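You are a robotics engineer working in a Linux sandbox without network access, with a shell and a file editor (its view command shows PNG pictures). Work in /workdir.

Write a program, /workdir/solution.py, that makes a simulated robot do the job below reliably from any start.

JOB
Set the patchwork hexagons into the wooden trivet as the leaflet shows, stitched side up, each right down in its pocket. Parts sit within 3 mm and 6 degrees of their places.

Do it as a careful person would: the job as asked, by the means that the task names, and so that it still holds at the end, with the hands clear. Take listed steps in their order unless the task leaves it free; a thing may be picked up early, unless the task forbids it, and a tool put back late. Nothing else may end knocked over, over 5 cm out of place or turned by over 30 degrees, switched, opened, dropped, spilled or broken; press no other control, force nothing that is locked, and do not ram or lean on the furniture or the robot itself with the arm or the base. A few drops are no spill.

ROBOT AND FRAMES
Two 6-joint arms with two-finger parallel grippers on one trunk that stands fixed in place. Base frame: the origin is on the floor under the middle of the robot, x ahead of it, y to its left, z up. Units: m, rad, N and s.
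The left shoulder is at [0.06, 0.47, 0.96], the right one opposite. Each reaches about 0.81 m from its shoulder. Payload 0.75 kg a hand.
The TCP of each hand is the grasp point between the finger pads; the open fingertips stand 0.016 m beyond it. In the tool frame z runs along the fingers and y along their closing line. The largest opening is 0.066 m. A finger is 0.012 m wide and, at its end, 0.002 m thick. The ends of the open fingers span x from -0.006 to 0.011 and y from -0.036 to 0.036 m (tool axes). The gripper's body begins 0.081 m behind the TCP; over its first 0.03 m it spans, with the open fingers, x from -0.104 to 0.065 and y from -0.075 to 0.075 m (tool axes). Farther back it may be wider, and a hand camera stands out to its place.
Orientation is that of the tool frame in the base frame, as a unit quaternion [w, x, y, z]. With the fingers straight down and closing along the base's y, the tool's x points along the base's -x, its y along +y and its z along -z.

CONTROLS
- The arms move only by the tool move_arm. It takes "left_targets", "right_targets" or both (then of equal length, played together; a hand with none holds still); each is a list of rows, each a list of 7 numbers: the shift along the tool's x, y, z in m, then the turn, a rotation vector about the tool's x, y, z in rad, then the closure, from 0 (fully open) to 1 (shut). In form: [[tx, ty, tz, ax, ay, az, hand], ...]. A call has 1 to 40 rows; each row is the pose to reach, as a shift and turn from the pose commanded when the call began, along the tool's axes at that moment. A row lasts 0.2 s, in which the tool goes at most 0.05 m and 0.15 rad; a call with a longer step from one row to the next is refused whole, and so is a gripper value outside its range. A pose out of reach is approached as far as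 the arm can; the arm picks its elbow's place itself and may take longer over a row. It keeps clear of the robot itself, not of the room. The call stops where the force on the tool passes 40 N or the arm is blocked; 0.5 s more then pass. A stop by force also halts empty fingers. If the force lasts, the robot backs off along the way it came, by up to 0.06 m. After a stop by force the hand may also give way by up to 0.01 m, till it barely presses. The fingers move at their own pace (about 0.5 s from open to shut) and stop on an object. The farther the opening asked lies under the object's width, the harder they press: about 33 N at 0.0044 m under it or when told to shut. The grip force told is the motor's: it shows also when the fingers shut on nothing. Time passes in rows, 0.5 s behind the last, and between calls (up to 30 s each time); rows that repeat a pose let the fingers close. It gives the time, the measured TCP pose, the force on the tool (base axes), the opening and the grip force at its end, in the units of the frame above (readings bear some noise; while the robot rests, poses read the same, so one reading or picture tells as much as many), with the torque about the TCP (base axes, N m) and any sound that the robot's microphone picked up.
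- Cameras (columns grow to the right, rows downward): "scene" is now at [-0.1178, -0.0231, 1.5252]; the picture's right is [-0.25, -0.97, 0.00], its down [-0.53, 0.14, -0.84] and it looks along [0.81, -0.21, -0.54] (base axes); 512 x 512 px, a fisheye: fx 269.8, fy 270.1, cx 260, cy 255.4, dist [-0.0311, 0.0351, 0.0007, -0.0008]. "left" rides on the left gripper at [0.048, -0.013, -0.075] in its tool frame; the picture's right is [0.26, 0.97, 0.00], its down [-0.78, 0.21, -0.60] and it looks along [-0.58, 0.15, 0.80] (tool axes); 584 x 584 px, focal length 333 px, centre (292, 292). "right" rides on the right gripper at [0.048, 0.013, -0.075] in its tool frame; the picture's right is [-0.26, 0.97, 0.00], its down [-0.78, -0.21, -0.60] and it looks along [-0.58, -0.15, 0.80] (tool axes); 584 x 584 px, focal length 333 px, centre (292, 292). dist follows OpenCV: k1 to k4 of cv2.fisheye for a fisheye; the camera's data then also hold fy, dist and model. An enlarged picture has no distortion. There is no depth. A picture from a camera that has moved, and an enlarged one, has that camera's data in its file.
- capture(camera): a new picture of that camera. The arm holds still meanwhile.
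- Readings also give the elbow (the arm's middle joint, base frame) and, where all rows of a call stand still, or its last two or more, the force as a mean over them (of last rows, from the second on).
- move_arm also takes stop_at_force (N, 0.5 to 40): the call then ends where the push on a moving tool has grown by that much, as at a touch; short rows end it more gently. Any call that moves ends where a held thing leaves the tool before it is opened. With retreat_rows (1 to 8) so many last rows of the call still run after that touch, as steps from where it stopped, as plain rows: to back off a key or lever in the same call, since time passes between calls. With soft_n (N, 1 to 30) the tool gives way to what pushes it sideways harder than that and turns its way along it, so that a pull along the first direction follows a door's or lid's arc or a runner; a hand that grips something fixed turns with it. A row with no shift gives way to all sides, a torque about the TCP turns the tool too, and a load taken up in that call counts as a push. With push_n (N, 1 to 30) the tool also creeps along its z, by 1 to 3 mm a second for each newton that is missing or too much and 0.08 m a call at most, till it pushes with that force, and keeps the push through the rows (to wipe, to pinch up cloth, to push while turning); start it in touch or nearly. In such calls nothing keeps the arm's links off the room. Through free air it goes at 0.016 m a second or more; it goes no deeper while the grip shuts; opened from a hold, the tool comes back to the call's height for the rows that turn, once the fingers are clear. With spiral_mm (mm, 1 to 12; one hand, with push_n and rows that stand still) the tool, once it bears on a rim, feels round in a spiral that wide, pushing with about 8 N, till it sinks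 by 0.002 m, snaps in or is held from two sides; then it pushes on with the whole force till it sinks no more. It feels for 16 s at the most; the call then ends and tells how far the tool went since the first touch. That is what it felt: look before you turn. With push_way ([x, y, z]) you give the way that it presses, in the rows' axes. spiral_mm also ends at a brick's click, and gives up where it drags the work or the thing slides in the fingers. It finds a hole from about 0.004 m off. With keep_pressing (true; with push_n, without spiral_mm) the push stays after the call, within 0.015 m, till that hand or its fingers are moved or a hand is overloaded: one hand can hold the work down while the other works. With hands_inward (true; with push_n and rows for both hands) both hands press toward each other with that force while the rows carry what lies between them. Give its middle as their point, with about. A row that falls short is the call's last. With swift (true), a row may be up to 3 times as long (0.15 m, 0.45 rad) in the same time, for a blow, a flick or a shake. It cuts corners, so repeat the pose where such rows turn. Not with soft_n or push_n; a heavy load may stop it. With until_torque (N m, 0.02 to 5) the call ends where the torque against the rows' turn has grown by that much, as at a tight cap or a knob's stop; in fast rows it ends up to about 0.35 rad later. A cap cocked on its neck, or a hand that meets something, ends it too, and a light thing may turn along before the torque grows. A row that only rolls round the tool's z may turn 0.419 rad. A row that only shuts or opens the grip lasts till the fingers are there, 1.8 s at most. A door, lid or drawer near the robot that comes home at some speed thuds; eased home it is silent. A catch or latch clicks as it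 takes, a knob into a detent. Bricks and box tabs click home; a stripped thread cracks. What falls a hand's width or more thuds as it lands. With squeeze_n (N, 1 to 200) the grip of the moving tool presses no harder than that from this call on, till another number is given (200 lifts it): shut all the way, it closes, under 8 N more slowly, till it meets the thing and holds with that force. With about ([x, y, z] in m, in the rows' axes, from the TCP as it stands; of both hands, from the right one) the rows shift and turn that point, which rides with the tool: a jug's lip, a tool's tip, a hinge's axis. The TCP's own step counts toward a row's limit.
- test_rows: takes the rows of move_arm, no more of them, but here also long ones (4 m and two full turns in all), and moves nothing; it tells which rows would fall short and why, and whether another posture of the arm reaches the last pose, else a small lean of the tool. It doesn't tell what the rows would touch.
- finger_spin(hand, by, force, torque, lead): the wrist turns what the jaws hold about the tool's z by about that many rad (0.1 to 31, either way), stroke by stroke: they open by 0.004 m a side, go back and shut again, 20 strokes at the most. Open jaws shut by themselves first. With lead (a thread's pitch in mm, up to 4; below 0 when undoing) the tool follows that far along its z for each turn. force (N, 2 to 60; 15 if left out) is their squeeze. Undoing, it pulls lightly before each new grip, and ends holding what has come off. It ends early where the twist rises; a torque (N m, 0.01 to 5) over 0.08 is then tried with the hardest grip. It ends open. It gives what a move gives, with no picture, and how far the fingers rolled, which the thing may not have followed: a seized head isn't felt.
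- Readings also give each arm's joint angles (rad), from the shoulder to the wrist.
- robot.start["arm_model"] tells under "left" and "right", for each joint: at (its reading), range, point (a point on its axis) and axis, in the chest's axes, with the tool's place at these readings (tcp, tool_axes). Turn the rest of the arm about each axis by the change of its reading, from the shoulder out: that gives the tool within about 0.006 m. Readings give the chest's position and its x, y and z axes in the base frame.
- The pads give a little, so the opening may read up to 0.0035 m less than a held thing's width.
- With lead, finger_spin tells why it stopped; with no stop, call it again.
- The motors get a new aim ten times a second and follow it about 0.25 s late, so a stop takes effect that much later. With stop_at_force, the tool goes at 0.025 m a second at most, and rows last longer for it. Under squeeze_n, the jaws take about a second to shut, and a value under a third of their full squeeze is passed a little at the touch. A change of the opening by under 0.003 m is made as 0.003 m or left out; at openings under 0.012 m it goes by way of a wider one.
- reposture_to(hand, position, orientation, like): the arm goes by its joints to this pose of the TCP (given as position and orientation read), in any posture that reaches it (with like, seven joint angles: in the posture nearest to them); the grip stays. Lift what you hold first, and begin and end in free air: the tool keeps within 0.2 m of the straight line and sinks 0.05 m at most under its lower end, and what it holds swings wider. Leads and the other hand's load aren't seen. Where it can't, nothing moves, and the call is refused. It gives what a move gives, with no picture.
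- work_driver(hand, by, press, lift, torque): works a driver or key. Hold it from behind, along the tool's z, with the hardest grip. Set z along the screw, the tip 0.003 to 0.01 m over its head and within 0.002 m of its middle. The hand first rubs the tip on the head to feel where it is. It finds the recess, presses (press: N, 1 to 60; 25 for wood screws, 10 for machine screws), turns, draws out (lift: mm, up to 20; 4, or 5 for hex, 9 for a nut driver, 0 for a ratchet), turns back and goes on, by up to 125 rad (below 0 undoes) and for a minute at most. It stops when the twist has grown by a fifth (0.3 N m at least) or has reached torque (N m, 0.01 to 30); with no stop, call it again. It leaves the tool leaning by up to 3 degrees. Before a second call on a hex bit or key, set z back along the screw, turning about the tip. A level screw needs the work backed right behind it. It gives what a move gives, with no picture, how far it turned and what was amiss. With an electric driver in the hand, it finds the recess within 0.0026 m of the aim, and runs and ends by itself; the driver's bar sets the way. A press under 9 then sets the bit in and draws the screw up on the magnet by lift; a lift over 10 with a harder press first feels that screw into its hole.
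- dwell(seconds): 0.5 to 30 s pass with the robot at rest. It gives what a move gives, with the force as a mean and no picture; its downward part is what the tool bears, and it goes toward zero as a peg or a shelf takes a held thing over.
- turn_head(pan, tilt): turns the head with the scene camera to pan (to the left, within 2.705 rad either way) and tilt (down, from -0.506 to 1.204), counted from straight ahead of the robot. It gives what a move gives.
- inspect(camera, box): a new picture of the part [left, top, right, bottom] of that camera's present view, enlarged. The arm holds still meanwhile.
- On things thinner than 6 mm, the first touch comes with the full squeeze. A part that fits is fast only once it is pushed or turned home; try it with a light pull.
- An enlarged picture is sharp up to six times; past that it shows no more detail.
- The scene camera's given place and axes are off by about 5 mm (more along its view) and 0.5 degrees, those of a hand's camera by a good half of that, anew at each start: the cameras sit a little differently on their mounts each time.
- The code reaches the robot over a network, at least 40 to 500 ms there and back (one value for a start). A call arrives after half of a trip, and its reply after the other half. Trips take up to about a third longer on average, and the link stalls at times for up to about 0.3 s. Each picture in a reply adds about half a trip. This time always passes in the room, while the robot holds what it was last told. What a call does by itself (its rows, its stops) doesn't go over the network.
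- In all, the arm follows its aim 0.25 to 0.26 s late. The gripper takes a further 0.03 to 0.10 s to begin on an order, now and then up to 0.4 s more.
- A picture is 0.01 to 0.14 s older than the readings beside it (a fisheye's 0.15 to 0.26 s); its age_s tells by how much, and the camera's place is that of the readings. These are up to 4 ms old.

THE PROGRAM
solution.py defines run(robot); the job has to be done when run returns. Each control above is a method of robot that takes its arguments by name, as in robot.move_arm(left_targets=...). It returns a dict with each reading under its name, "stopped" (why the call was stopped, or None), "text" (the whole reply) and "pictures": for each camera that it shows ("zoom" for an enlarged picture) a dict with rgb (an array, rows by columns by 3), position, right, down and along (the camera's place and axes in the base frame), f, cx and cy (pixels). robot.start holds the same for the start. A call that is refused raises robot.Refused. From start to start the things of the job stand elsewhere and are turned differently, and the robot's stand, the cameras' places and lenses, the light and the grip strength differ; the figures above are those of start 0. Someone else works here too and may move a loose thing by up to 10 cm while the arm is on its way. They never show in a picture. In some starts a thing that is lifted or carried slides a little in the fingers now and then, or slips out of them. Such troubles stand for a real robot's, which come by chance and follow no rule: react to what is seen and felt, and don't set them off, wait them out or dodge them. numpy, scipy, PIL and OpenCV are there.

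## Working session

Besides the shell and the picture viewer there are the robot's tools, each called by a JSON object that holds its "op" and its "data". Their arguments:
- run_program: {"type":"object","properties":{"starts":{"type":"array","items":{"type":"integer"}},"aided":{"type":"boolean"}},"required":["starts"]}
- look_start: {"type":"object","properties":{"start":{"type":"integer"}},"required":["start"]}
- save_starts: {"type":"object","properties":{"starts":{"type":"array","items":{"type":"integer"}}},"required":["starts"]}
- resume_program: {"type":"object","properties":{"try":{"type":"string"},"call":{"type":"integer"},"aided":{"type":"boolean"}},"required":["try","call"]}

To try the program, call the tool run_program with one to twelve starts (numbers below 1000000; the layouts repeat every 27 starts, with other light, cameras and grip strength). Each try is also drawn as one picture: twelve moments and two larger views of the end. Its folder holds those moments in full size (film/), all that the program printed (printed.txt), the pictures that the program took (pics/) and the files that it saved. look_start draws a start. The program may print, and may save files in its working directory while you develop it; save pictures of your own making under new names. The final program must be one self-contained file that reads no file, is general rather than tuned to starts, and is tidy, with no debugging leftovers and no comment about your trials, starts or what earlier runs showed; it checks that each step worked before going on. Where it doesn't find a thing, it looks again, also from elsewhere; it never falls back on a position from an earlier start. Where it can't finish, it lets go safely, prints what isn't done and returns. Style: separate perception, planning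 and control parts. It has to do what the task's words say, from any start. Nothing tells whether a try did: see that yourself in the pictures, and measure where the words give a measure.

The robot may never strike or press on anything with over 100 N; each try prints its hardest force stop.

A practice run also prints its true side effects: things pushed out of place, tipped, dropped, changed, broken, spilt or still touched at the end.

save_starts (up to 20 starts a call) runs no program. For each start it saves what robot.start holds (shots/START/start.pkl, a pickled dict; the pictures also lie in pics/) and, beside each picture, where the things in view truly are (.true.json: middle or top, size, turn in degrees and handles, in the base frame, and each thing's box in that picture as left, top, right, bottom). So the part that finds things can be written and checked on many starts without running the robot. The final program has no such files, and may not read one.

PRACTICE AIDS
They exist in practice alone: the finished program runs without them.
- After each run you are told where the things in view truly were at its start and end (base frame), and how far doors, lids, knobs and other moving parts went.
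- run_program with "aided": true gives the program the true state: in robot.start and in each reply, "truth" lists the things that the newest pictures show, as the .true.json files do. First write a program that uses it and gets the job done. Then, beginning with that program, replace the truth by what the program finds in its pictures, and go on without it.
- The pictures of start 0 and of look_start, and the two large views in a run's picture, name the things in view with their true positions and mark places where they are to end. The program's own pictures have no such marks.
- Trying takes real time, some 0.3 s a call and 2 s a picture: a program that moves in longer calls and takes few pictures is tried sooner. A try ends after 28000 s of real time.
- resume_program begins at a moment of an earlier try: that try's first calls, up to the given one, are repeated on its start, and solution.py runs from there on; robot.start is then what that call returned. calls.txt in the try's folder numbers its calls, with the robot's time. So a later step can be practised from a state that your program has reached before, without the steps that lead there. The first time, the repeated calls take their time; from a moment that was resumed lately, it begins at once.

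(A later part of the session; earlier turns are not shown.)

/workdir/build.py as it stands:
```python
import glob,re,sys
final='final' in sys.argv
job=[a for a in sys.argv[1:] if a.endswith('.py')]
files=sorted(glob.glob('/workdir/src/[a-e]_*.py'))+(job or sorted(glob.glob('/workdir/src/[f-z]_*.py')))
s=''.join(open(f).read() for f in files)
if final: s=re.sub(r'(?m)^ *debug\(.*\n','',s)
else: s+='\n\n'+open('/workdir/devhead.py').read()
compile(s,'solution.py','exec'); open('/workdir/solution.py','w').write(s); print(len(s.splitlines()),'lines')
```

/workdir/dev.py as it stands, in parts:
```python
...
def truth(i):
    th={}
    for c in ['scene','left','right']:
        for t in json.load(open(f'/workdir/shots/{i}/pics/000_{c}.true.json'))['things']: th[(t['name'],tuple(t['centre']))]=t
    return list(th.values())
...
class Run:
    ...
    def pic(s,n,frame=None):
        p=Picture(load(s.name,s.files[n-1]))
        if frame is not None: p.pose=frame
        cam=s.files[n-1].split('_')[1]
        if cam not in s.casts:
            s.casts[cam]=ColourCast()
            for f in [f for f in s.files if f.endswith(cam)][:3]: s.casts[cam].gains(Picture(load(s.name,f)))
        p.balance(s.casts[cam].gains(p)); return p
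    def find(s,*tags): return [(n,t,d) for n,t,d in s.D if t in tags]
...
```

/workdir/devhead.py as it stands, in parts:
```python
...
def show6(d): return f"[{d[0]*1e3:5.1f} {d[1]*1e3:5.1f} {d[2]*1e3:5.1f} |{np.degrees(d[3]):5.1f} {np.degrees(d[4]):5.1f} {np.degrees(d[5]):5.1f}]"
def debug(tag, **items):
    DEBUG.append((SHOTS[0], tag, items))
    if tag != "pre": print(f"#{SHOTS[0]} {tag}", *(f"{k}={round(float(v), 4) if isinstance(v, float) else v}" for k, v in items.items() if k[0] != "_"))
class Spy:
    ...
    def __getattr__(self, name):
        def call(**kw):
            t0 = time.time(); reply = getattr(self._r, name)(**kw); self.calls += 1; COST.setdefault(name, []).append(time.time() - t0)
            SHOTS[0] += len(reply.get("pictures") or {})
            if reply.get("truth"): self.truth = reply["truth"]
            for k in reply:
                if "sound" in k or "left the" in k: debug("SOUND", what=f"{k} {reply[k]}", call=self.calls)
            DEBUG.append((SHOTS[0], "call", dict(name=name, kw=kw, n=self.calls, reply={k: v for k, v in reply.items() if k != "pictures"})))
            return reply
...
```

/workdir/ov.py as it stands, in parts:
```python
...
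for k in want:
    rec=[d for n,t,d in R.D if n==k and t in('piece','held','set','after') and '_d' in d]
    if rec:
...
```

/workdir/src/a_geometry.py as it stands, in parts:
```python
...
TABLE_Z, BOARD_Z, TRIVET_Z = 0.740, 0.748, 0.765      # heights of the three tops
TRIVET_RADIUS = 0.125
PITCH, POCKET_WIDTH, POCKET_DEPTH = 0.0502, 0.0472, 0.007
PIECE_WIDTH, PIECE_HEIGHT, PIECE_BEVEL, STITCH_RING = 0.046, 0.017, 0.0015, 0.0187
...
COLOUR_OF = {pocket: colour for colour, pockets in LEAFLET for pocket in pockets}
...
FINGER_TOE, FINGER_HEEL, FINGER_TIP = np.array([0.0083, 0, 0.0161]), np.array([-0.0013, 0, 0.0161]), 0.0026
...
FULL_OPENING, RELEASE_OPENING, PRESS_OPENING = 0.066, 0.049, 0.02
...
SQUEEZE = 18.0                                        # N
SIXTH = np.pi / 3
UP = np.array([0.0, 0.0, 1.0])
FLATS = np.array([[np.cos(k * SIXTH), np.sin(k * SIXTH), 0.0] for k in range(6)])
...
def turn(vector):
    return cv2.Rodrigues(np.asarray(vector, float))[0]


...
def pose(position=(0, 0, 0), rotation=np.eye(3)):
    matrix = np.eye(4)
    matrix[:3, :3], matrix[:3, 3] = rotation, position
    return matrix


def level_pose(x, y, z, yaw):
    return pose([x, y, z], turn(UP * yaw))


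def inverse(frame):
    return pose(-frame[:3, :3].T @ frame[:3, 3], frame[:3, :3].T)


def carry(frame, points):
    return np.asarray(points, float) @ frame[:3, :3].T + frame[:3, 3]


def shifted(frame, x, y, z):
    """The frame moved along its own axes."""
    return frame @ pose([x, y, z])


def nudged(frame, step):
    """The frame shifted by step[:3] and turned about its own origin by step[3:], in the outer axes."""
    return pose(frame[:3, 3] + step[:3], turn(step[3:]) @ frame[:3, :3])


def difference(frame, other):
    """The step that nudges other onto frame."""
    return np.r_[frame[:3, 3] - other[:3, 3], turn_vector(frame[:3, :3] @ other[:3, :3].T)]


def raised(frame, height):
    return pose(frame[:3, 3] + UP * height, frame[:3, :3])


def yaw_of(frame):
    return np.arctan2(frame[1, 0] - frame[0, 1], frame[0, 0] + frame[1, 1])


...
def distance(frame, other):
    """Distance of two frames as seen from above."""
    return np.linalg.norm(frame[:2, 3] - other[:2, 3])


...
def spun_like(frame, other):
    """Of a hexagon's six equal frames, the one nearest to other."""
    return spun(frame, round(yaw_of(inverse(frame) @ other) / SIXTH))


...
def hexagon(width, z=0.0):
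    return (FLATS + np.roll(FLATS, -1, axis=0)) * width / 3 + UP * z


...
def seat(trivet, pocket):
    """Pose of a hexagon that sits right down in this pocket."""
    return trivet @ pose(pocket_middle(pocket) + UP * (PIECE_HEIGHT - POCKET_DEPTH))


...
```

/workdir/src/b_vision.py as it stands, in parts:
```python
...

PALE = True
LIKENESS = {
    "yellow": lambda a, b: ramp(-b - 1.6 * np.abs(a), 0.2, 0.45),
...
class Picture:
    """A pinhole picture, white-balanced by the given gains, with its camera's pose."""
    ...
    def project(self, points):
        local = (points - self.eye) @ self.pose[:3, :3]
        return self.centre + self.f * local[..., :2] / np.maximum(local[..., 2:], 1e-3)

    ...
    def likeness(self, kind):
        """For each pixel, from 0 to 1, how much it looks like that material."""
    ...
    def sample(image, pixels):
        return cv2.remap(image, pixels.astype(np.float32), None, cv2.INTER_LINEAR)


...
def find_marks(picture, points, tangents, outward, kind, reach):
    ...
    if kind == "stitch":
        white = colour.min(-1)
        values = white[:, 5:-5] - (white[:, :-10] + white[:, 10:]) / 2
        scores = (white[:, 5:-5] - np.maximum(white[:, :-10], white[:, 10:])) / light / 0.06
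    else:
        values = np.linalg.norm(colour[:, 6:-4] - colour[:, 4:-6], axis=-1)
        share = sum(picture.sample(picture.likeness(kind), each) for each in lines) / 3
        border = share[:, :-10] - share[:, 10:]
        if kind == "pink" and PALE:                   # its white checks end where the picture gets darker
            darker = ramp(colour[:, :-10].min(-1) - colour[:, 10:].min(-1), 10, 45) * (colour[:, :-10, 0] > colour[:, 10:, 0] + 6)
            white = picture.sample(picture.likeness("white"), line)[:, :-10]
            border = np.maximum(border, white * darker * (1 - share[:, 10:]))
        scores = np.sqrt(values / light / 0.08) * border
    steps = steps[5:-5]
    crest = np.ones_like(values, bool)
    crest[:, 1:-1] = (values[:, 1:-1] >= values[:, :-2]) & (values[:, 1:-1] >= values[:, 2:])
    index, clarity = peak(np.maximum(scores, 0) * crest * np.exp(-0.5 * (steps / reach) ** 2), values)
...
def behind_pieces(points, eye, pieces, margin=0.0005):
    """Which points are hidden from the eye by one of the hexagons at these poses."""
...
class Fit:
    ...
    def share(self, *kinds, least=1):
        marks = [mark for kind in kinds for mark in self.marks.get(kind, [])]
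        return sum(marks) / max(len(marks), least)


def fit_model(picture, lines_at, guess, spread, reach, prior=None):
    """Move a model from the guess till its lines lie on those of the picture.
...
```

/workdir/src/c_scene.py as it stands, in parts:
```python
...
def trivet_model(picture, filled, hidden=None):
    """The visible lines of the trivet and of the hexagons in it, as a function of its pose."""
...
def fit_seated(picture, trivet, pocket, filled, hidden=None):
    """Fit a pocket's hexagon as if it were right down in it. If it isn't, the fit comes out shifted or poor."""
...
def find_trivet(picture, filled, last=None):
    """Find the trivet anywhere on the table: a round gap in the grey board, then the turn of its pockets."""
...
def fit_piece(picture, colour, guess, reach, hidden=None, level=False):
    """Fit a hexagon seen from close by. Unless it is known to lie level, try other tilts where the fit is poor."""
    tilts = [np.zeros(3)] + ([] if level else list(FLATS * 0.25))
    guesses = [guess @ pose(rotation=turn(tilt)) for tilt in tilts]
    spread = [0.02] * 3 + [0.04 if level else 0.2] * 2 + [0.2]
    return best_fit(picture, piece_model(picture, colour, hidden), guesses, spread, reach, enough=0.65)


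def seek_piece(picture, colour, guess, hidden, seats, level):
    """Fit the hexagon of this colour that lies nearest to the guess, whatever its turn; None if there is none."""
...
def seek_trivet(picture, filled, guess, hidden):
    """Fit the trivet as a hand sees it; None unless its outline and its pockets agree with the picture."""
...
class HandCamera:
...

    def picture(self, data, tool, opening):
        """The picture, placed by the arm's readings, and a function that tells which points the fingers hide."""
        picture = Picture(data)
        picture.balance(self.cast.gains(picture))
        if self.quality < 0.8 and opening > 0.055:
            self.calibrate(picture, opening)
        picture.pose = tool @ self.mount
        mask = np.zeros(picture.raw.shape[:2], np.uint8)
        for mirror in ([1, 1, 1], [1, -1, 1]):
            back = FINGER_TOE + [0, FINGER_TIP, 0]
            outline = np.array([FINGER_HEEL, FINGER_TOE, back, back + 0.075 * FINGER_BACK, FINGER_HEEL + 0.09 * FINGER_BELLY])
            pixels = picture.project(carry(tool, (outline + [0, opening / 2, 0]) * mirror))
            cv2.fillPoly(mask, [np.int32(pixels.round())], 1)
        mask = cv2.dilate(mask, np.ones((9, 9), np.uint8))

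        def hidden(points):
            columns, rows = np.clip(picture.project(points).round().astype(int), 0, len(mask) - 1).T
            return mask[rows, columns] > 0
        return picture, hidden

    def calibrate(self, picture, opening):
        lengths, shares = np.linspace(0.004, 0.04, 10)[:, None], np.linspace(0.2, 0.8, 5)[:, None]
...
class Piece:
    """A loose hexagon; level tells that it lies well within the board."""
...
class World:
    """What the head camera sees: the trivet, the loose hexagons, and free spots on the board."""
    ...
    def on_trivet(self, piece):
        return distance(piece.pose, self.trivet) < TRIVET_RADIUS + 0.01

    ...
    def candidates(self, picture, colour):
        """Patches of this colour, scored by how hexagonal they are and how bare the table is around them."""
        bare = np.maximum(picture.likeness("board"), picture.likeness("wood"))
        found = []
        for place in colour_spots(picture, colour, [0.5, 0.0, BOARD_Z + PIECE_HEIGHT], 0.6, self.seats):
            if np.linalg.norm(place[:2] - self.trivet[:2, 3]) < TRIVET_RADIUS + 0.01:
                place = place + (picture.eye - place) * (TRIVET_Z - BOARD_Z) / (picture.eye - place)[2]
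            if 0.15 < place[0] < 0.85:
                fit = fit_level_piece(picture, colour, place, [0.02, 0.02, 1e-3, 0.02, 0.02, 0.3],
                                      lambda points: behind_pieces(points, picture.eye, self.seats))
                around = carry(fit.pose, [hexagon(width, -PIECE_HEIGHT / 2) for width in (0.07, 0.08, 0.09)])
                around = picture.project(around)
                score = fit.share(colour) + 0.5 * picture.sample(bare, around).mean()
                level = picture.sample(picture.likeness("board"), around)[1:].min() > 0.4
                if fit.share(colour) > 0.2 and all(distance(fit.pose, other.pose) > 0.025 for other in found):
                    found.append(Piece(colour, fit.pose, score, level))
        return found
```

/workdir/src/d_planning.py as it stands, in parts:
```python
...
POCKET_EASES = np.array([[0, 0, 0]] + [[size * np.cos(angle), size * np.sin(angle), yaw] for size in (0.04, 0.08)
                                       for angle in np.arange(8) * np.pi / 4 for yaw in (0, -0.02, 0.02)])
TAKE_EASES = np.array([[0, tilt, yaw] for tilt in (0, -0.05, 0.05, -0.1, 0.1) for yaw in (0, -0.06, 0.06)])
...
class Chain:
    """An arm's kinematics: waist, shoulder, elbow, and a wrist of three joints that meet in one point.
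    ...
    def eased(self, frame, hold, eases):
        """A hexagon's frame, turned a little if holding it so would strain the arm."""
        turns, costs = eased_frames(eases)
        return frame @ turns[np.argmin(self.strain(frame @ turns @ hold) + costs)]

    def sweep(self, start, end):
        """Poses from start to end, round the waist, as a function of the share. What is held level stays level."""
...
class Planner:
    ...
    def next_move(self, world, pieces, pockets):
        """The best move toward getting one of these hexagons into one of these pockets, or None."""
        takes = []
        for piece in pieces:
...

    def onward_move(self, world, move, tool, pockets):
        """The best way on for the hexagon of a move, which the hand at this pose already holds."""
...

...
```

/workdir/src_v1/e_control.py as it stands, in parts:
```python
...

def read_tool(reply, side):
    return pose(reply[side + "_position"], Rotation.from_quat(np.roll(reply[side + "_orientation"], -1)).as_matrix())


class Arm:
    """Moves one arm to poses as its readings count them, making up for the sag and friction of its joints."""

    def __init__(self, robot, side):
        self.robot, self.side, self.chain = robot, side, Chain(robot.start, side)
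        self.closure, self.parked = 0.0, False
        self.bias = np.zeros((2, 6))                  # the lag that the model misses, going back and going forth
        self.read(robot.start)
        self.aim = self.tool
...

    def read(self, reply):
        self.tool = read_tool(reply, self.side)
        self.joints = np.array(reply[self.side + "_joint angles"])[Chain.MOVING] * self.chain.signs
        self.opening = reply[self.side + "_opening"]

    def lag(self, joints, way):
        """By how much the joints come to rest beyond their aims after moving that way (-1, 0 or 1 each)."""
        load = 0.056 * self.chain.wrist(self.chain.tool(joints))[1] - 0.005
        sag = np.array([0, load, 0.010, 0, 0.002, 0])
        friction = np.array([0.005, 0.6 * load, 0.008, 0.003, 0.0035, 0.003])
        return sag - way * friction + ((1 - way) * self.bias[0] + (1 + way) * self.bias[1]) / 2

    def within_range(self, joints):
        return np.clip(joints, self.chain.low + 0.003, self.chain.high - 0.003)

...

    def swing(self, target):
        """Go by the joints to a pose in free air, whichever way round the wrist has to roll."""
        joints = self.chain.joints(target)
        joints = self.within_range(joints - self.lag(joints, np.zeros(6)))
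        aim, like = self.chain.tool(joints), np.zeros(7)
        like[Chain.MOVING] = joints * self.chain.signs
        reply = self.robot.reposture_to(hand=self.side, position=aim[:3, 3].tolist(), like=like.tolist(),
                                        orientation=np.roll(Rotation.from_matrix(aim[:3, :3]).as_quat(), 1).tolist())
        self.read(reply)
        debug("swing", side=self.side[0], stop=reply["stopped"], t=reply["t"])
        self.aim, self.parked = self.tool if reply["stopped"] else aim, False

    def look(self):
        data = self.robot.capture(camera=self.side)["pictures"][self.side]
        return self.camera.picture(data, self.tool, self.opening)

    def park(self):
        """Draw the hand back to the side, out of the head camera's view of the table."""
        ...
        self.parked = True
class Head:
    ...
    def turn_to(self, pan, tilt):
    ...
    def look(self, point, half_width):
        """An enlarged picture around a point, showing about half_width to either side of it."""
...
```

```bash
cd /workdir && export OMP_NUM_THREADS=1; python - <<'E'
def sub(f,a,b):
    s=open(f).read(); assert s.count(a)==1,(f,a,s.count(a)); open(f,'w').write(s.replace(a,b))
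A,B,C,D,Ee='src/a_geometry.py','src/b_vision.py','src/c_scene.py','src/d_planning.py','src/e_control.py'
sub(B,'PALE = True\n','')
sub(B,'''"pink" and PALE:                   #''','''"pink":                            #''')
sub(C,'''    def picture(self, data, tool, opening):
        """The picture, placed by the arm's readings, and a function that tells which points the fingers hide."""
        picture = Picture(data)
''','''    def picture(self, data, opening):
        """The picture, placed by the arm's readings; a function that tells which points the fingers hide; the tool."""
        picture = Picture(data)
        tool = picture.pose @ inverse(self.given)
''')
sub(C,'''        return picture, hidden

    def calibrate''','''        return picture, hidden, tool

    def calibrate''')
sub(C,'''                level = picture.sample(picture.likeness("board"), around)[1:].min() > 0.4
                if fit.share(colour) > 0.2 and all(distance(fit.pose, other.pose) > 0.025 for other in found):
                    found.append(Piece(colour, fit.pose, score, level))
        return found
''','''                if fit.share(colour) > 0.2 and all(distance(fit.pose, other.pose) > 0.025 for other in found):
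                    found.append(Piece(colour, fit.pose, score, self.is_well_on_board(picture, fit.pose)))
        return found

    def is_well_on_board(self, picture, frame):
        around = carry(frame, np.vstack([hexagon(0.064, -PIECE_HEIGHT), FLATS * 0.036 - UP * PIECE_HEIGHT]))
        around = around[np.linalg.norm(around - self.trivet[:3, 3], axis=1) > TRIVET_RADIUS + 0.015]
        around = picture.project(around[None])
        return distance(frame, self.trivet) > TRIVET_RADIUS + 0.025 and \\
            picture.sample(picture.likeness("board"), around).sum() > 3 * picture.sample(picture.likeness("wood"), around).sum() + 2
''')
s=open(Ee).read()
a=s.index('def read_tool'); b=s.index('class Arm:')
s=s[:a]+s[b:]
a=s.index('    def read(self'); b=s.index('    def lag(')
s=s[:a]+'''    def read(self, reply):
        self.tool = self.chain.tool(np.array(reply[self.side + "_joint angles"])[Chain.MOVING] * self.chain.signs)
        self.opening = reply[self.side + "_opening"]

'''+s[b:]
a=s.index('    def within_range'); b=s.index('    def swing(')
s=s[:a]+'''    def aims_for(self, joints, way=np.zeros(6)):
        """The aims that bring the joints there, coming that way; with no way, the aims under which they stay there."""
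        return np.clip(joints - self.lag(joints, way), self.chain.low + 0.003, self.chain.high - 0.003)

    def holds_piece(self):
        return self.closure > 0.9 and PIECE_WIDTH - 0.006 < self.opening < PIECE_WIDTH + 0.004

    def send(self, aims, opening=None):
        """Run through these joint aims, one in 0.2 s, and change the opening with the last two.

        Returns whether the arm went the whole way.
        """
        steps, joints = [], self.chain.joints(self.aim)
        for number, ahead in enumerate(aims):
            if opening is not None and number >= len(aims) - 2:
                self.closure = float(1 - opening / FULL_OPENING)
            step = difference(self.chain.tool(ahead), self.chain.tool(joints))
            count = int(max(np.linalg.norm(step[:3]) / 0.045, np.linalg.norm(step[3:]) / 0.135)) + 1
            steps += [(self.chain.tool(joints + (ahead - joints) * (k + 1) / count), self.closure) for k in range(count)]
            joints = ahead
        for first in range(0, len(steps), 40):
            batch = steps[first:first + 40]
            rows = [difference(inverse(self.aim) @ aim, pose()).tolist() + [closure] for aim, closure in batch]
            reply = self.robot.move_arm(**{self.side + "_targets": rows}, squeeze_n=SQUEEZE)
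            self.read(reply)
            if reply["stopped"] or any("out of reach" in key for key in reply):
                debug("STOP", text=reply["text"][:400].replace("\\n", " "), stopped=reply["stopped"])
                self.aim = self.tool
                return False
            self.aim = batch[-1][0]
        return True

    def follow(self, path, opening=None, touching=False):
        """Lead the tool through these poses and slacken, or it would creep on. In free air, learn the joints' lag."""
        joints, way, aims = self.chain.joints(self.tool), np.zeros(6), []
        debug("pre0", _d=joints)
        for ahead in self.chain.joints(np.array(path)):
            moving = np.abs(ahead - joints) > 0.0005
            joints, way = np.where(moving, ahead, joints), np.where(moving, np.sign(ahead - joints), way)
            aims.append(self.aims_for(joints, way))
        debug("pre", _d=dict(aim=aims[-1], want=joints, way=way, bias=self.bias.copy(), touching=touching))
        arrived = self.send(aims + [aims[-1], self.aims_for(joints)], opening)
        debug("move", side=self.side[0], n=len(aims), err=show6(difference(self.tool, path[-1])), o=self.opening, _d=dict(q=self.chain.joints(self.tool), tool=self.tool, want=path[-1]))
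        if arrived and not touching:
            misses = np.clip(self.chain.joints(self.tool) - joints, -0.006, 0.006)
            for joint in np.flatnonzero(way * np.isclose(aims[-1], joints - self.lag(joints, way))):
                self.bias[int(way[joint] > 0), joint] += 0.4 * misses[joint]
        return arrived

    def go(self, *targets, opening=None, touching=False):
        """Lead the tool through these poses, slowing down toward each."""
        path, start = [], self.tool
        for target in targets:
            step = difference(target, start)
            count = int(1.5 * max(np.linalg.norm(step[:3]) / 0.03, np.linalg.norm(step[3:]) / 0.11)) + 1
            count += target is targets[-1] and not touching
            between = self.chain.sweep(start, target)
            path += [between(np.sin(np.pi / 2 * (k + 1) / count)) for k in range(count)]
            start = target
        return self.follow(path, opening, touching)

    def set_fingers(self, opening):
        """Take any load off the arm, so that it doesn't spring, and then move the fingers."""
        self.send([self.aims_for(self.chain.joints(self.tool))] * 3, opening)
        debug("shut" if opening == 0 else "open", o=self.opening)

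'''+s[b:]
s=s.replace('''        joints = self.chain.joints(target)
        joints = self.within_range(joints - self.lag(joints, np.zeros(6)))
''','''        joints = self.aims_for(self.chain.joints(target))
''')
s=s.replace('''        data = self.robot.capture(camera=self.side)["pictures"][self.side]
        return self.camera.picture(data, self.tool, self.opening)
''','''        """A picture from the hand, and a function that tells which points the fingers hide in it."""
        data = self.robot.capture(camera=self.side)["pictures"][self.side]
        picture, hidden, self.tool = self.camera.picture(data, self.opening)
        return picture, hidden
''')
open(Ee,'w').write(s)
E
cat > src/f_job.py <<'E'


# ======================================================================================================
# The job
# ======================================================================================================

MOST_MOVES = 60
HOVER, STANDOFF, ENTRY = 0.036, 0.0115, 0.002         # heights of a held hexagon over its seat
TABLE_MIDDLE = np.array([0.52, 0.03, BOARD_Z])


def miss_of(piece, goal):
    """How a hexagon lies off its goal: the step in the goal's axes."""
    return difference(inverse(spun_like(goal, piece)) @ piece, pose())


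def sits(fit, goal, tolerance):
    miss = miss_of(fit.pose, goal)
    return fit.score > 0.12 and np.linalg.norm(miss[:2]) < tolerance and abs(miss[5]) < 0.07


class Job:
    def __init__(self, robot):
        self.arms = {side: Arm(robot, side) for side in ("left", "right")}
        self.head = Head(robot)
        self.planner = Planner({side: arm.chain for side, arm in self.arms.items()})
        self.filled = []                              # pockets whose hexagons have been seen to sit
        self.pressed = []                             # a pocket for each time that its hexagon was pressed down
        self.misses = []                              # places where a hand's camera found no hexagon after all
        self.world = None

    def run(self):
        for arm in self.arms.values():
            arm.park()
        for _ in range(MOST_MOVES):
            if self.filled:
                self.check_pattern()
            if len(self.filled) == len(COLOUR_OF):
                return
            move = self.plan()
            if move is None:
                break
            move = self.approach(move)
            if move is not None and self.take(move):
                self.deliver(move)
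            self.clear_hands()
        left = [COLOUR_OF[pocket] for pocket in COLOUR_OF if pocket not in self.filled]
        print("Not done. Hexagons not set:", ", ".join(left) or "none, but the pattern could not be confirmed")

    def step(self):
        """The colour of the leaflet's present step, and its empty pockets."""
        colour = next(COLOUR_OF[pocket] for pocket in COLOUR_OF if pocket not in self.filled)
        return colour, [pocket for pocket in COLOUR_OF if COLOUR_OF[pocket] == colour and pocket not in self.filled]

    def clear_hands(self):
        for arm in self.arms.values():
            if not arm.parked:
                if arm.tool[2, 3] < TRIVET_Z + 0.045 or arm.closure > 0:
                    arm.go(raised(arm.tool, 0.04), opening=FULL_OPENING, touching=True)
                arm.park()

    # -- Looking from afar -----------------------------------------------------------------------------

    def views(self):
        """Pictures of the table: the usual one, then closer ones from elsewhere."""
        for pan, aside, half_width in ((0.07, 0, 0.56), (0.4, 0.2, 0.4), (-0.3, -0.2, 0.4), (0.07, 0, 0.8)):
            self.head.turn_to(pan, 0.8)
            yield self.head.look(TABLE_MIDDLE + [0, aside, 0], half_width)

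    def survey(self, picture):
        fit = find_trivet(picture, self.filled, self.world and self.world.trivet)
        if fit.score < 0.2:
            return False
        decoys = [place for place in self.misses if sum(distance(place, other) < 0.02 for other in self.misses) > 1]
        self.world = World(picture, fit.pose, self.filled, decoys)
        debug("survey", tv=fit.pose[:2, 3], yaw=np.degrees(yaw_of(fit.pose)).round(1), q=fit.score, p=" ".join(f"{p.colour[0]}{p.score:.2f}{'' if p.level else '~'}" for p in self.world.pieces), spots=len(self.world.spots), _d=[(p.colour, p.pose, p.level) for p in self.world.pieces])
        return True

    def plan(self):
        colour, pockets = self.step()
        for picture in self.views():
            if self.survey(picture):
                pieces = [piece for piece in self.world.pieces if piece.colour == colour]
                pieces = [piece for piece in pieces if self.world.on_trivet(piece)] or pieces
                move = self.planner.next_move(self.world, pieces, pockets) if pieces else None
                if move is not None:
                    return move
        return None

    def check_pattern(self):
        """Look closely at the trivet from the head, and count a pocket as empty again if its hexagon doesn't sit."""
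        place = self.world.trivet
        for _ in range(3):
            picture = self.head.look(place[:3, 3], 0.18)
            place, aimed = find_trivet(picture, self.filled, place).pose, place
            if distance(place, aimed) < 0.03:
                break
        trivet = fit_model(picture, trivet_model(picture, self.filled), place, [0.02] * 3 + [0.01, 0.01, 0.1], 0.003).pose
        fits = {pocket: fit_seated(picture, trivet, pocket, self.filled) for pocket in self.filled}
        debug("check", worst=max(distance(fit.pose, seat(trivet, pocket)) for pocket, fit in fits.items()) * 1e3, low=min(fit.score for fit in fits.values()), _d={p: (miss_of(f.pose, seat(trivet, p)), f.score) for p, f in fits.items()})
        self.filled = [pocket for pocket, fit in fits.items()
                       if sits(fit, seat(trivet, pocket), 0.003 if pocket in self.pressed else 0.0018)]
        debug("UNSEAT" if len(fits) > len(self.filled) else "pre0", pockets=[p for p in fits if p not in self.filled])

    # -- Looking from close by -------------------------------------------------------------------------

    def find_trivet_by(self, arm, view, piece):
        """The trivet as the arm finds it in this view, in which the hexagon at piece may cover some of it."""
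        picture, hidden = view
        fit = seek_trivet(picture, self.filled, nudged(self.world.trivet, arm.chain.sight),
                          lambda points: hidden(points) | behind_pieces(points, picture.eye, [piece], 0.001))
        if fit is None:
            debug("NOTRIVET")
            return None
        arm.chain.sight = difference(fit.pose, self.world.trivet)
        return fit.pose

    def find_piece_by(self, arm, piece, guess):
        """A look at a loose hexagon: the view, and the hexagon's pose as the arm finds it or None."""
        view = picture, hidden = arm.look()
        seats = [seat(nudged(self.world.trivet, arm.chain.sight), pocket) for pocket in self.filled]
        fit = seek_piece(picture, piece.colour, guess, hidden, seats, piece.level and distance(guess, piece.pose) < 0.03)
        if fit is None:
            debug("NOPIECE")
            return view, None
        debug("piece", d=show6(difference(spun_like(fit.pose, guess), guess)), sc=fit.score, st=fit.share("stitch"), _d=(picture.pose, fit.pose, piece.colour))
        return view, spun_like(fit.pose, guess)

    def look_at_held(self, arm, move):
        """Measure the hold anew. Returns the view and the hexagon's pose."""
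        view = picture, _ = arm.look()
        guess = arm.tool @ inverse(move.hold)
        fit = fit_piece(picture, move.piece.colour, guess, 0.004)
        if fit.score < 0.4:
            fit = max(fit, fit_piece(picture, move.piece.colour, guess, 0.012), key=lambda fit: fit.score)
        piece = spun_like(fit.pose, guess)
        move.hold = inverse(piece) @ arm.tool
        debug("held", slip=show6(difference(inverse(guess) @ piece, pose())), sc=fit.score, st=fit.share("stitch"), heel=(carry(move.hold, FINGER_HEEL) * 1e3).round(1), _d=(picture.pose, piece, move.piece.colour))
        return view, piece

    def confirm(self, arm, pocket, near):
        """Draw the open hand up from a pocket at about this pose, and count it as filled if its hexagon is seen to sit."""
        arm.go(raised(arm.tool, 0.02), raised(arm.tool, 0.04), opening=FULL_OPENING, touching=True)
        view = picture, hidden = arm.look()
        trivet = self.find_trivet_by(arm, view, near)
        if trivet is not None:
            fit = fit_seated(picture, trivet, pocket, self.filled, hidden)
            debug("SEATED" if sits(fit, seat(trivet, pocket), 0.0016) else "ASKEW", pocket=pocket, miss=show6(miss_of(fit.pose, seat(trivet, pocket))), sc=fit.score, _d=(picture.pose, fit.pose, COLOUR_OF[pocket], trivet, list(self.filled)))
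            if sits(fit, seat(trivet, pocket), 0.0016):
                self.filled.append(pocket)

    # -- Taking ----------------------------------------------------------------------------------------

    def approach(self, move):
        """Bring a hand over the hexagon and look. One that isn't lying level is planned anew from that look.

        Returns the move with its source as the arm finds it, or None if there is nothing to take.
        """
        piece = move.piece
        for again in (True, True, False):
            arm = self.arms[move.side]
            debug("PLAN", side=move.side, lean=np.degrees(np.arccos(-move.hold[2, 2])), pocket=move.pocket, cost=move.cost, at=move.source[:3, 3], col=piece.colour)
            guess = pose(arm.chain.sight[:3]) @ move.source
            arm.swing(raised(arm.chain.eased(guess, move.hold, TAKE_EASES) @ move.hold, 0.055))
            view, source = self.find_piece_by(arm, piece, guess)
            if source is None:
                self.misses.append(piece.pose)
                return None
            trivet = self.find_trivet_by(arm, view, source) if self.world.on_trivet(piece) else None
            if trivet is not None and self.press_if_nearly_in(arm, move, source, trivet):
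                return None
            if again and not piece.level:
                piece.pose = nudged(source, -arm.chain.sight)
                if trivet is None:
                    piece.pose[2, 3] = move.source[2, 3]
                better = self.planner.next_move(self.world, [piece], self.step()[1])
                if better is None:
                    return None
                if better.side != move.side:
                    arm.park()
                if better.side != move.side or abs(yaw_of(inverse(better.source) @ source)) > SIXTH / 2:
                    move = better
                    continue
                move = better
            move.source = source
            return move

    def take(self, move):
        """Grip the hexagon, anew while the fingers sit too high or too low on it, and lift it."""
        arm, planned = self.arms[move.side], move.hold
        if not self.close_in(arm, move):
            return False
        for again in (True, True, False):
            if not self.straddle(arm, move, planned):
                return False
            arm.set_fingers(0)
            if not arm.holds_piece():
                arm.set_fingers(FULL_OPENING)
                return False
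            move.hold = inverse(move.source) @ arm.tool
            _, move.source = self.look_at_held(arm, move)
            _, along, depth = carry(move.hold, FINGER_HEEL) - carry(planned, FINGER_HEEL)
            if not again or abs(depth) < 0.002 and abs(along) < 0.0035 or self.world.on_trivet(move.piece):
                break
            debug("REGRIP")
            arm.set_fingers(FULL_OPENING)
            arm.go(raised(arm.tool, 0.012), touching=True)
        rise = max(TRIVET_Z + PIECE_HEIGHT - POCKET_DEPTH + HOVER - move.piece.pose[2, 3], HOVER)
        arm.go(raised(arm.tool, rise), touching=True)
        return arm.holds_piece()

    def close_in(self, arm, move):
        """Bring the open fingers just over the hexagon, looking till it is where they expect it."""
        for _ in range(3):
            aim = arm.chain.eased(move.source, move.hold, TAKE_EASES)
            if not arm.go(shifted(aim, 0, 0, 0.03) @ move.hold, shifted(aim, 0, 0, 0.017) @ move.hold):
                return False
            _, source = self.find_piece_by(arm, move.piece, move.source)
            if source is None:
                return False
            change, move.source = difference(source, move.source), source
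            if np.linalg.norm(change[:3]) < 0.009 and np.linalg.norm(change[3:]) < 0.15:
                return True
        return False

    def straddle(self, arm, move, hold):
        """Line the open fingers up over the hexagon and lower them beside it. False if they land on something."""
        aim = arm.chain.eased(move.source, hold, TAKE_EASES)

        def offset():
            return carry(inverse(aim), carry(arm.tool, FINGER_HEEL)) - carry(hold, FINGER_HEEL)
        for _ in range(3):
            if abs(offset()[0]) < 0.003:
                break
            arm.go(shifted(aim, 0, 0, 0.013) @ hold)
        if abs(offset()[0]) > 0.005 or not (arm.go(shifted(aim, 0, 0, 0.005) @ hold) and arm.go(aim @ hold)):
            return False
        debug("straddle", off=(offset() * 1e3).round(1))
        return offset()[2] < 0.0045 or self.world.on_trivet(move.piece)

    # -- Setting ---------------------------------------------------------------------------------------

    def deliver(self, move):
        """Set the held hexagon where the move says. Where that can't be done, look from afar and think again."""
        arm = self.arms[move.side]
        lifted = arm.tool
        for _ in range(3):
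            if move.pocket is None:
                return self.set_down(arm, move)
            if self.insert(arm, move) or not arm.holds_piece():
                return
            arm.go(raised(arm.tool, 0.03), raised(lifted, 0.01), touching=True)
            if not arm.holds_piece():
                return
            any(map(self.survey, self.views()))
            better = self.planner.onward_move(self.world, move, arm.tool, self.step()[1])
            if better is None:
                break
            move = better
        move.goal = spun_like(move.piece.pose, move.source)
        self.set_down(arm, move)

    def set_down(self, arm, move):
        """Lay the held hexagon on the board, to be gripped anew."""
        if not arm.go(raised(nudged(move.goal, arm.chain.sight) @ move.hold, 0.05)) or not arm.holds_piece():
            return
        self.find_trivet_by(arm, *self.look_at_held(arm, move))
        target = arm.truly_toward(nudged(move.goal, arm.chain.sight) @ move.hold)
        arm.go(raised(target, 0.025), raised(target, 0.008))
        for depth in (0.005, 0.011, 0.017, 0.023):
            if not arm.go(raised(target, -depth), touching=True) or arm.tool[2, 3] > target[2, 3] - depth + 0.0035:
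                break
        arm.set_fingers(FULL_OPENING)

    def insert(self, arm, move):
        """Steer the held hexagon into its pocket by the hand's camera and let go. Returns whether it was let go."""
        goal = spun_like(seat(nudged(self.world.trivet, arm.chain.sight), move.pocket), move.goal)
        arm.go(raised(arm.chain.eased(goal, move.hold, POCKET_EASES) @ move.hold, HOVER))
        rubs = 0
        for _ in range(12):
            if not arm.holds_piece():
                return False
            view, piece = self.look_at_held(arm, move)
            trivet = self.find_trivet_by(arm, view, piece)
            if trivet is None:
                return False
            goal = spun_like(seat(trivet, move.pocket), piece)
            miss = miss_of(piece, goal)
            debug("set", miss=show6(miss), sight=show6(arm.chain.sight), _d=(view[0].pose, piece, move.piece.colour, trivet, list(self.filled)))
            aside, height = np.linalg.norm(miss[:2]), miss[2]
            if aside < 0.002 and height < 0.005 or rubs > 2 and aside < 0.003 and height < 0.009:
                arm.set_fingers(RELEASE_OPENING)
                self.confirm(arm, move.pocket, goal)
                return True
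            tilted = inverse(goal) @ arm.chain.eased(goal, move.hold, POCKET_EASES)

            def tool_at(x, y, z):
                return arm.truly_toward(shifted(goal, x, y, z) @ tilted @ move.hold)
            if height > 0.018 or aside > 0.005:
                clear = max(min(height, 0.03), 0.024)
                arm.go(tool_at(*miss[:2], max(height, clear)), tool_at(0, 0, clear), tool_at(0, 0, STANDOFF))
            elif aside > 0.003 or np.linalg.norm(difference(piece, goal @ tilted)[3:]) > 0.07:
                arm.go(tool_at(*miss[:2], max(height, STANDOFF)), tool_at(0, 0, STANDOFF))
            else:
                radius = 0.0015 + 0.0005 * min(rubs, 2)
                circle = [tool_at(radius * np.cos(angle), radius * np.sin(angle), ENTRY) for angle in np.arange(7) * SIXTH + rubs]
                descent = [tool_at(0, 0, z) for z in (0.01, 0.009, 0.006, ENTRY)]
                arm.follow(descent + circle + descent[-1:], touching=True)
                rubs += 1
        return False

    def press_if_nearly_in(self, arm, move, piece, trivet):
        """Rub a hexagon that lies nearly in its pocket home with the fingertips. Returns whether that was tried."""
        pocket = min(self.step()[1], key=lambda pocket: distance(seat(trivet, pocket), piece))
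        goal = spun_like(seat(trivet, pocket), piece)
        miss = miss_of(piece, goal)
        if np.linalg.norm(miss[:2]) > 0.008 or miss[2] > 0.01 or abs(miss[5]) > 0.25 or self.pressed.count(pocket) > 2:
            return False
        debug("PRESS", pocket=pocket, miss=show6(miss))
        self.pressed.append(pocket)
        touch = pose(-carry(move.hold, FINGER_HEEL)) @ move.hold
        touch = inverse(goal) @ arm.chain.eased(goal, touch, TAKE_EASES) @ touch

        def tool_at(x, y, z, yaw=0.0):
            return arm.truly_toward(goal @ level_pose(x, y, z, yaw) @ touch)
        down = [tool_at(*miss[:2], z, miss[5]) for z in (0.015, 0.008, 0.002, -0.004)]
        circle = [tool_at(0.003 * np.cos(angle), 0.003 * np.sin(angle), -0.004) for angle in np.arange(10) * 0.7]
        home = [tool_at(0, 0, -0.004)] * 2
        arm.go(down[0], opening=PRESS_OPENING)
        arm.follow(down[1:] + home + circle + home, touching=True)
        self.confirm(arm, pocket, goal)
        return True


def run(robot):
    Job(robot).run()
E
python - <<'E'
def sub(f,a,b):
    s=open(f).read(); assert s.count(a)==1,(f,a,s.count(a)); open(f,'w').write(s.replace(a,b))
sub('/workdir/src/e_control.py','''    def set_fingers(''','''    def truly_toward(self, target):
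        """The readings that bring the tool to a pose seen from here: the arm moves level, however it reads its hand."""
        return pose(self.tool[:3, 3] + turn(-self.chain.sight[3:]) @ (target - self.tool)[:3, 3], target[:3, :3])

    def set_fingers(''')
sub('/workdir/devhead.py','if tag != "pre":','if tag[:3] != "pre":')
sub('/workdir/devhead.py','''            if reply.get("truth"): self.truth = reply["truth"]
''','')
E
sed -i "s/t in('piece','held','set','after')/t in('piece','held','set','SEATED','ASKEW')/" ov.py
cat > lv.py <<'E'
from dev import *
for name in sys.argv[1:]:
    R=Run(name); n=R.find('survey')[0][0]; pic=R.pic(n); W=World(pic,find_trivet(pic,[]).pose,[])
    T=[t for t in truth(int(name.split('start')[1])%27) if 'hexagon' in t['name']]
    print(name,[(p.colour[0],int(p.level),min(T,key=lambda t:np.linalg.norm(np.array(t['centre'][:2])-p.pose[:2,3]))['centre'][2]) for p in W.pieces])
E
python lv.py 010_start2 010_start0 010_start15; python build.py
```

```text
010_start2 [('y', 1, 0.756), ('y', 1, 0.756), ('r', 1, 0.756), ('r', 1, 0.756), ('p', 1, 0.756), ('p', 1, 0.756), ('b', 1, 0.756), ('b', 1, 0.756), ('b', 0, 0.756), ('b', 0, 0.754), ('g', 1, 0.756), ('g', 1, 0.756), ('g', 0, 0.756), ('g', 0, 0.756)]
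010_start0 [('y', 1, 0.756), ('y', 1, 0.756), ('r', 1, 0.756), ('r', 1, 0.756), ('p', 1, 0.756), ('p', 0, 0.754), ('b', 1, 0.756), ('b', 1, 0.756), ('b', 1, 0.756), ('b', 1, 0.756), ('g', 1, 0.756), ('g', 1, 0.756), ('g', 1, 0.756), ('g', 0, 0.756)]
010_start15 [('y', 1, 0.756), ('y', 1, 0.756), ('r', 1, 0.756), ('r', 1, 0.756), ('p', 1, 0.756), ('p', 0, 0.749), ('b', 1, 0.756), ('b', 1, 0.756), ('b', 1, 0.756), ('b', 0, 0.756), ('g', 1, 0.756), ('g', 1, 0.756), ('g', 0, 0.749), ('g', 1, 0.756)]
1322 lines
```

```bash
cd /workdir && export OMP_NUM_THREADS=1; python - <<'E'
def sub(f,a,b):
    s=open(f).read(); assert s.count(a)==1,(f,a,s.count(a)); open(f,'w').write(s.replace(a,b))
F='src/f_job.py'
sub(F,'''            if self.filled:
                self.check_pattern()
            if len(self.filled) == len(COLOUR_OF):
                return
            move = self.plan()
''','''            move = self.plan()
''')
sub(F,'''        left = [COLOUR_OF[pocket] for pocket in COLOUR_OF if pocket not in self.filled]
        print("Not done. Hexagons not set:", ", ".join(left) or "none, but the pattern could not be confirmed")
''','''        left = [COLOUR_OF[pocket] for pocket in COLOUR_OF if pocket not in self.filled]
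        print("Not done. Hexagons not set: " + ", ".join(left) if left else "Done: all hexagons sit in their pockets.")
''')
sub(F,'''            return False
        decoys =''','''            return False
        if self.filled and all(arm.parked for arm in self.arms.values()):
            self.check_pattern(fit.pose)
        decoys =''')
sub(F,'''        colour, pockets = self.step()
        for picture in self.views():
            if self.survey(picture):
''','''        """The next move; None if the pattern is complete, or if no view shows a way on."""
        for picture in self.views():
            if self.survey(picture):
                if len(self.filled) == len(COLOUR_OF):
                    break
                colour, pockets = self.step()
''')
sub(F,'''    def check_pattern(self):''','''    def check_pattern(self, place):''')
sub(F,'''        place = self.world.trivet
        for _ in range(3):
            picture = self.head.look(place[:3, 3], 0.18)
            place, aimed = find_trivet(picture, self.filled, place).pose, place
            if distance(place, aimed) < 0.03:
                break
        trivet = fit_model(picture, trivet_model(picture, self.filled), place, [0.02] * 3 + [0.01, 0.01, 0.1], 0.003).pose
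''','''        picture = self.head.look(place[:3, 3], 0.17)
        trivet = fit_model(picture, trivet_model(picture, self.filled), place, [0.02] * 3 + [0.01, 0.01, 0.1], 0.006).pose
''')
E
python build.py
```

```text
1318 lines
```

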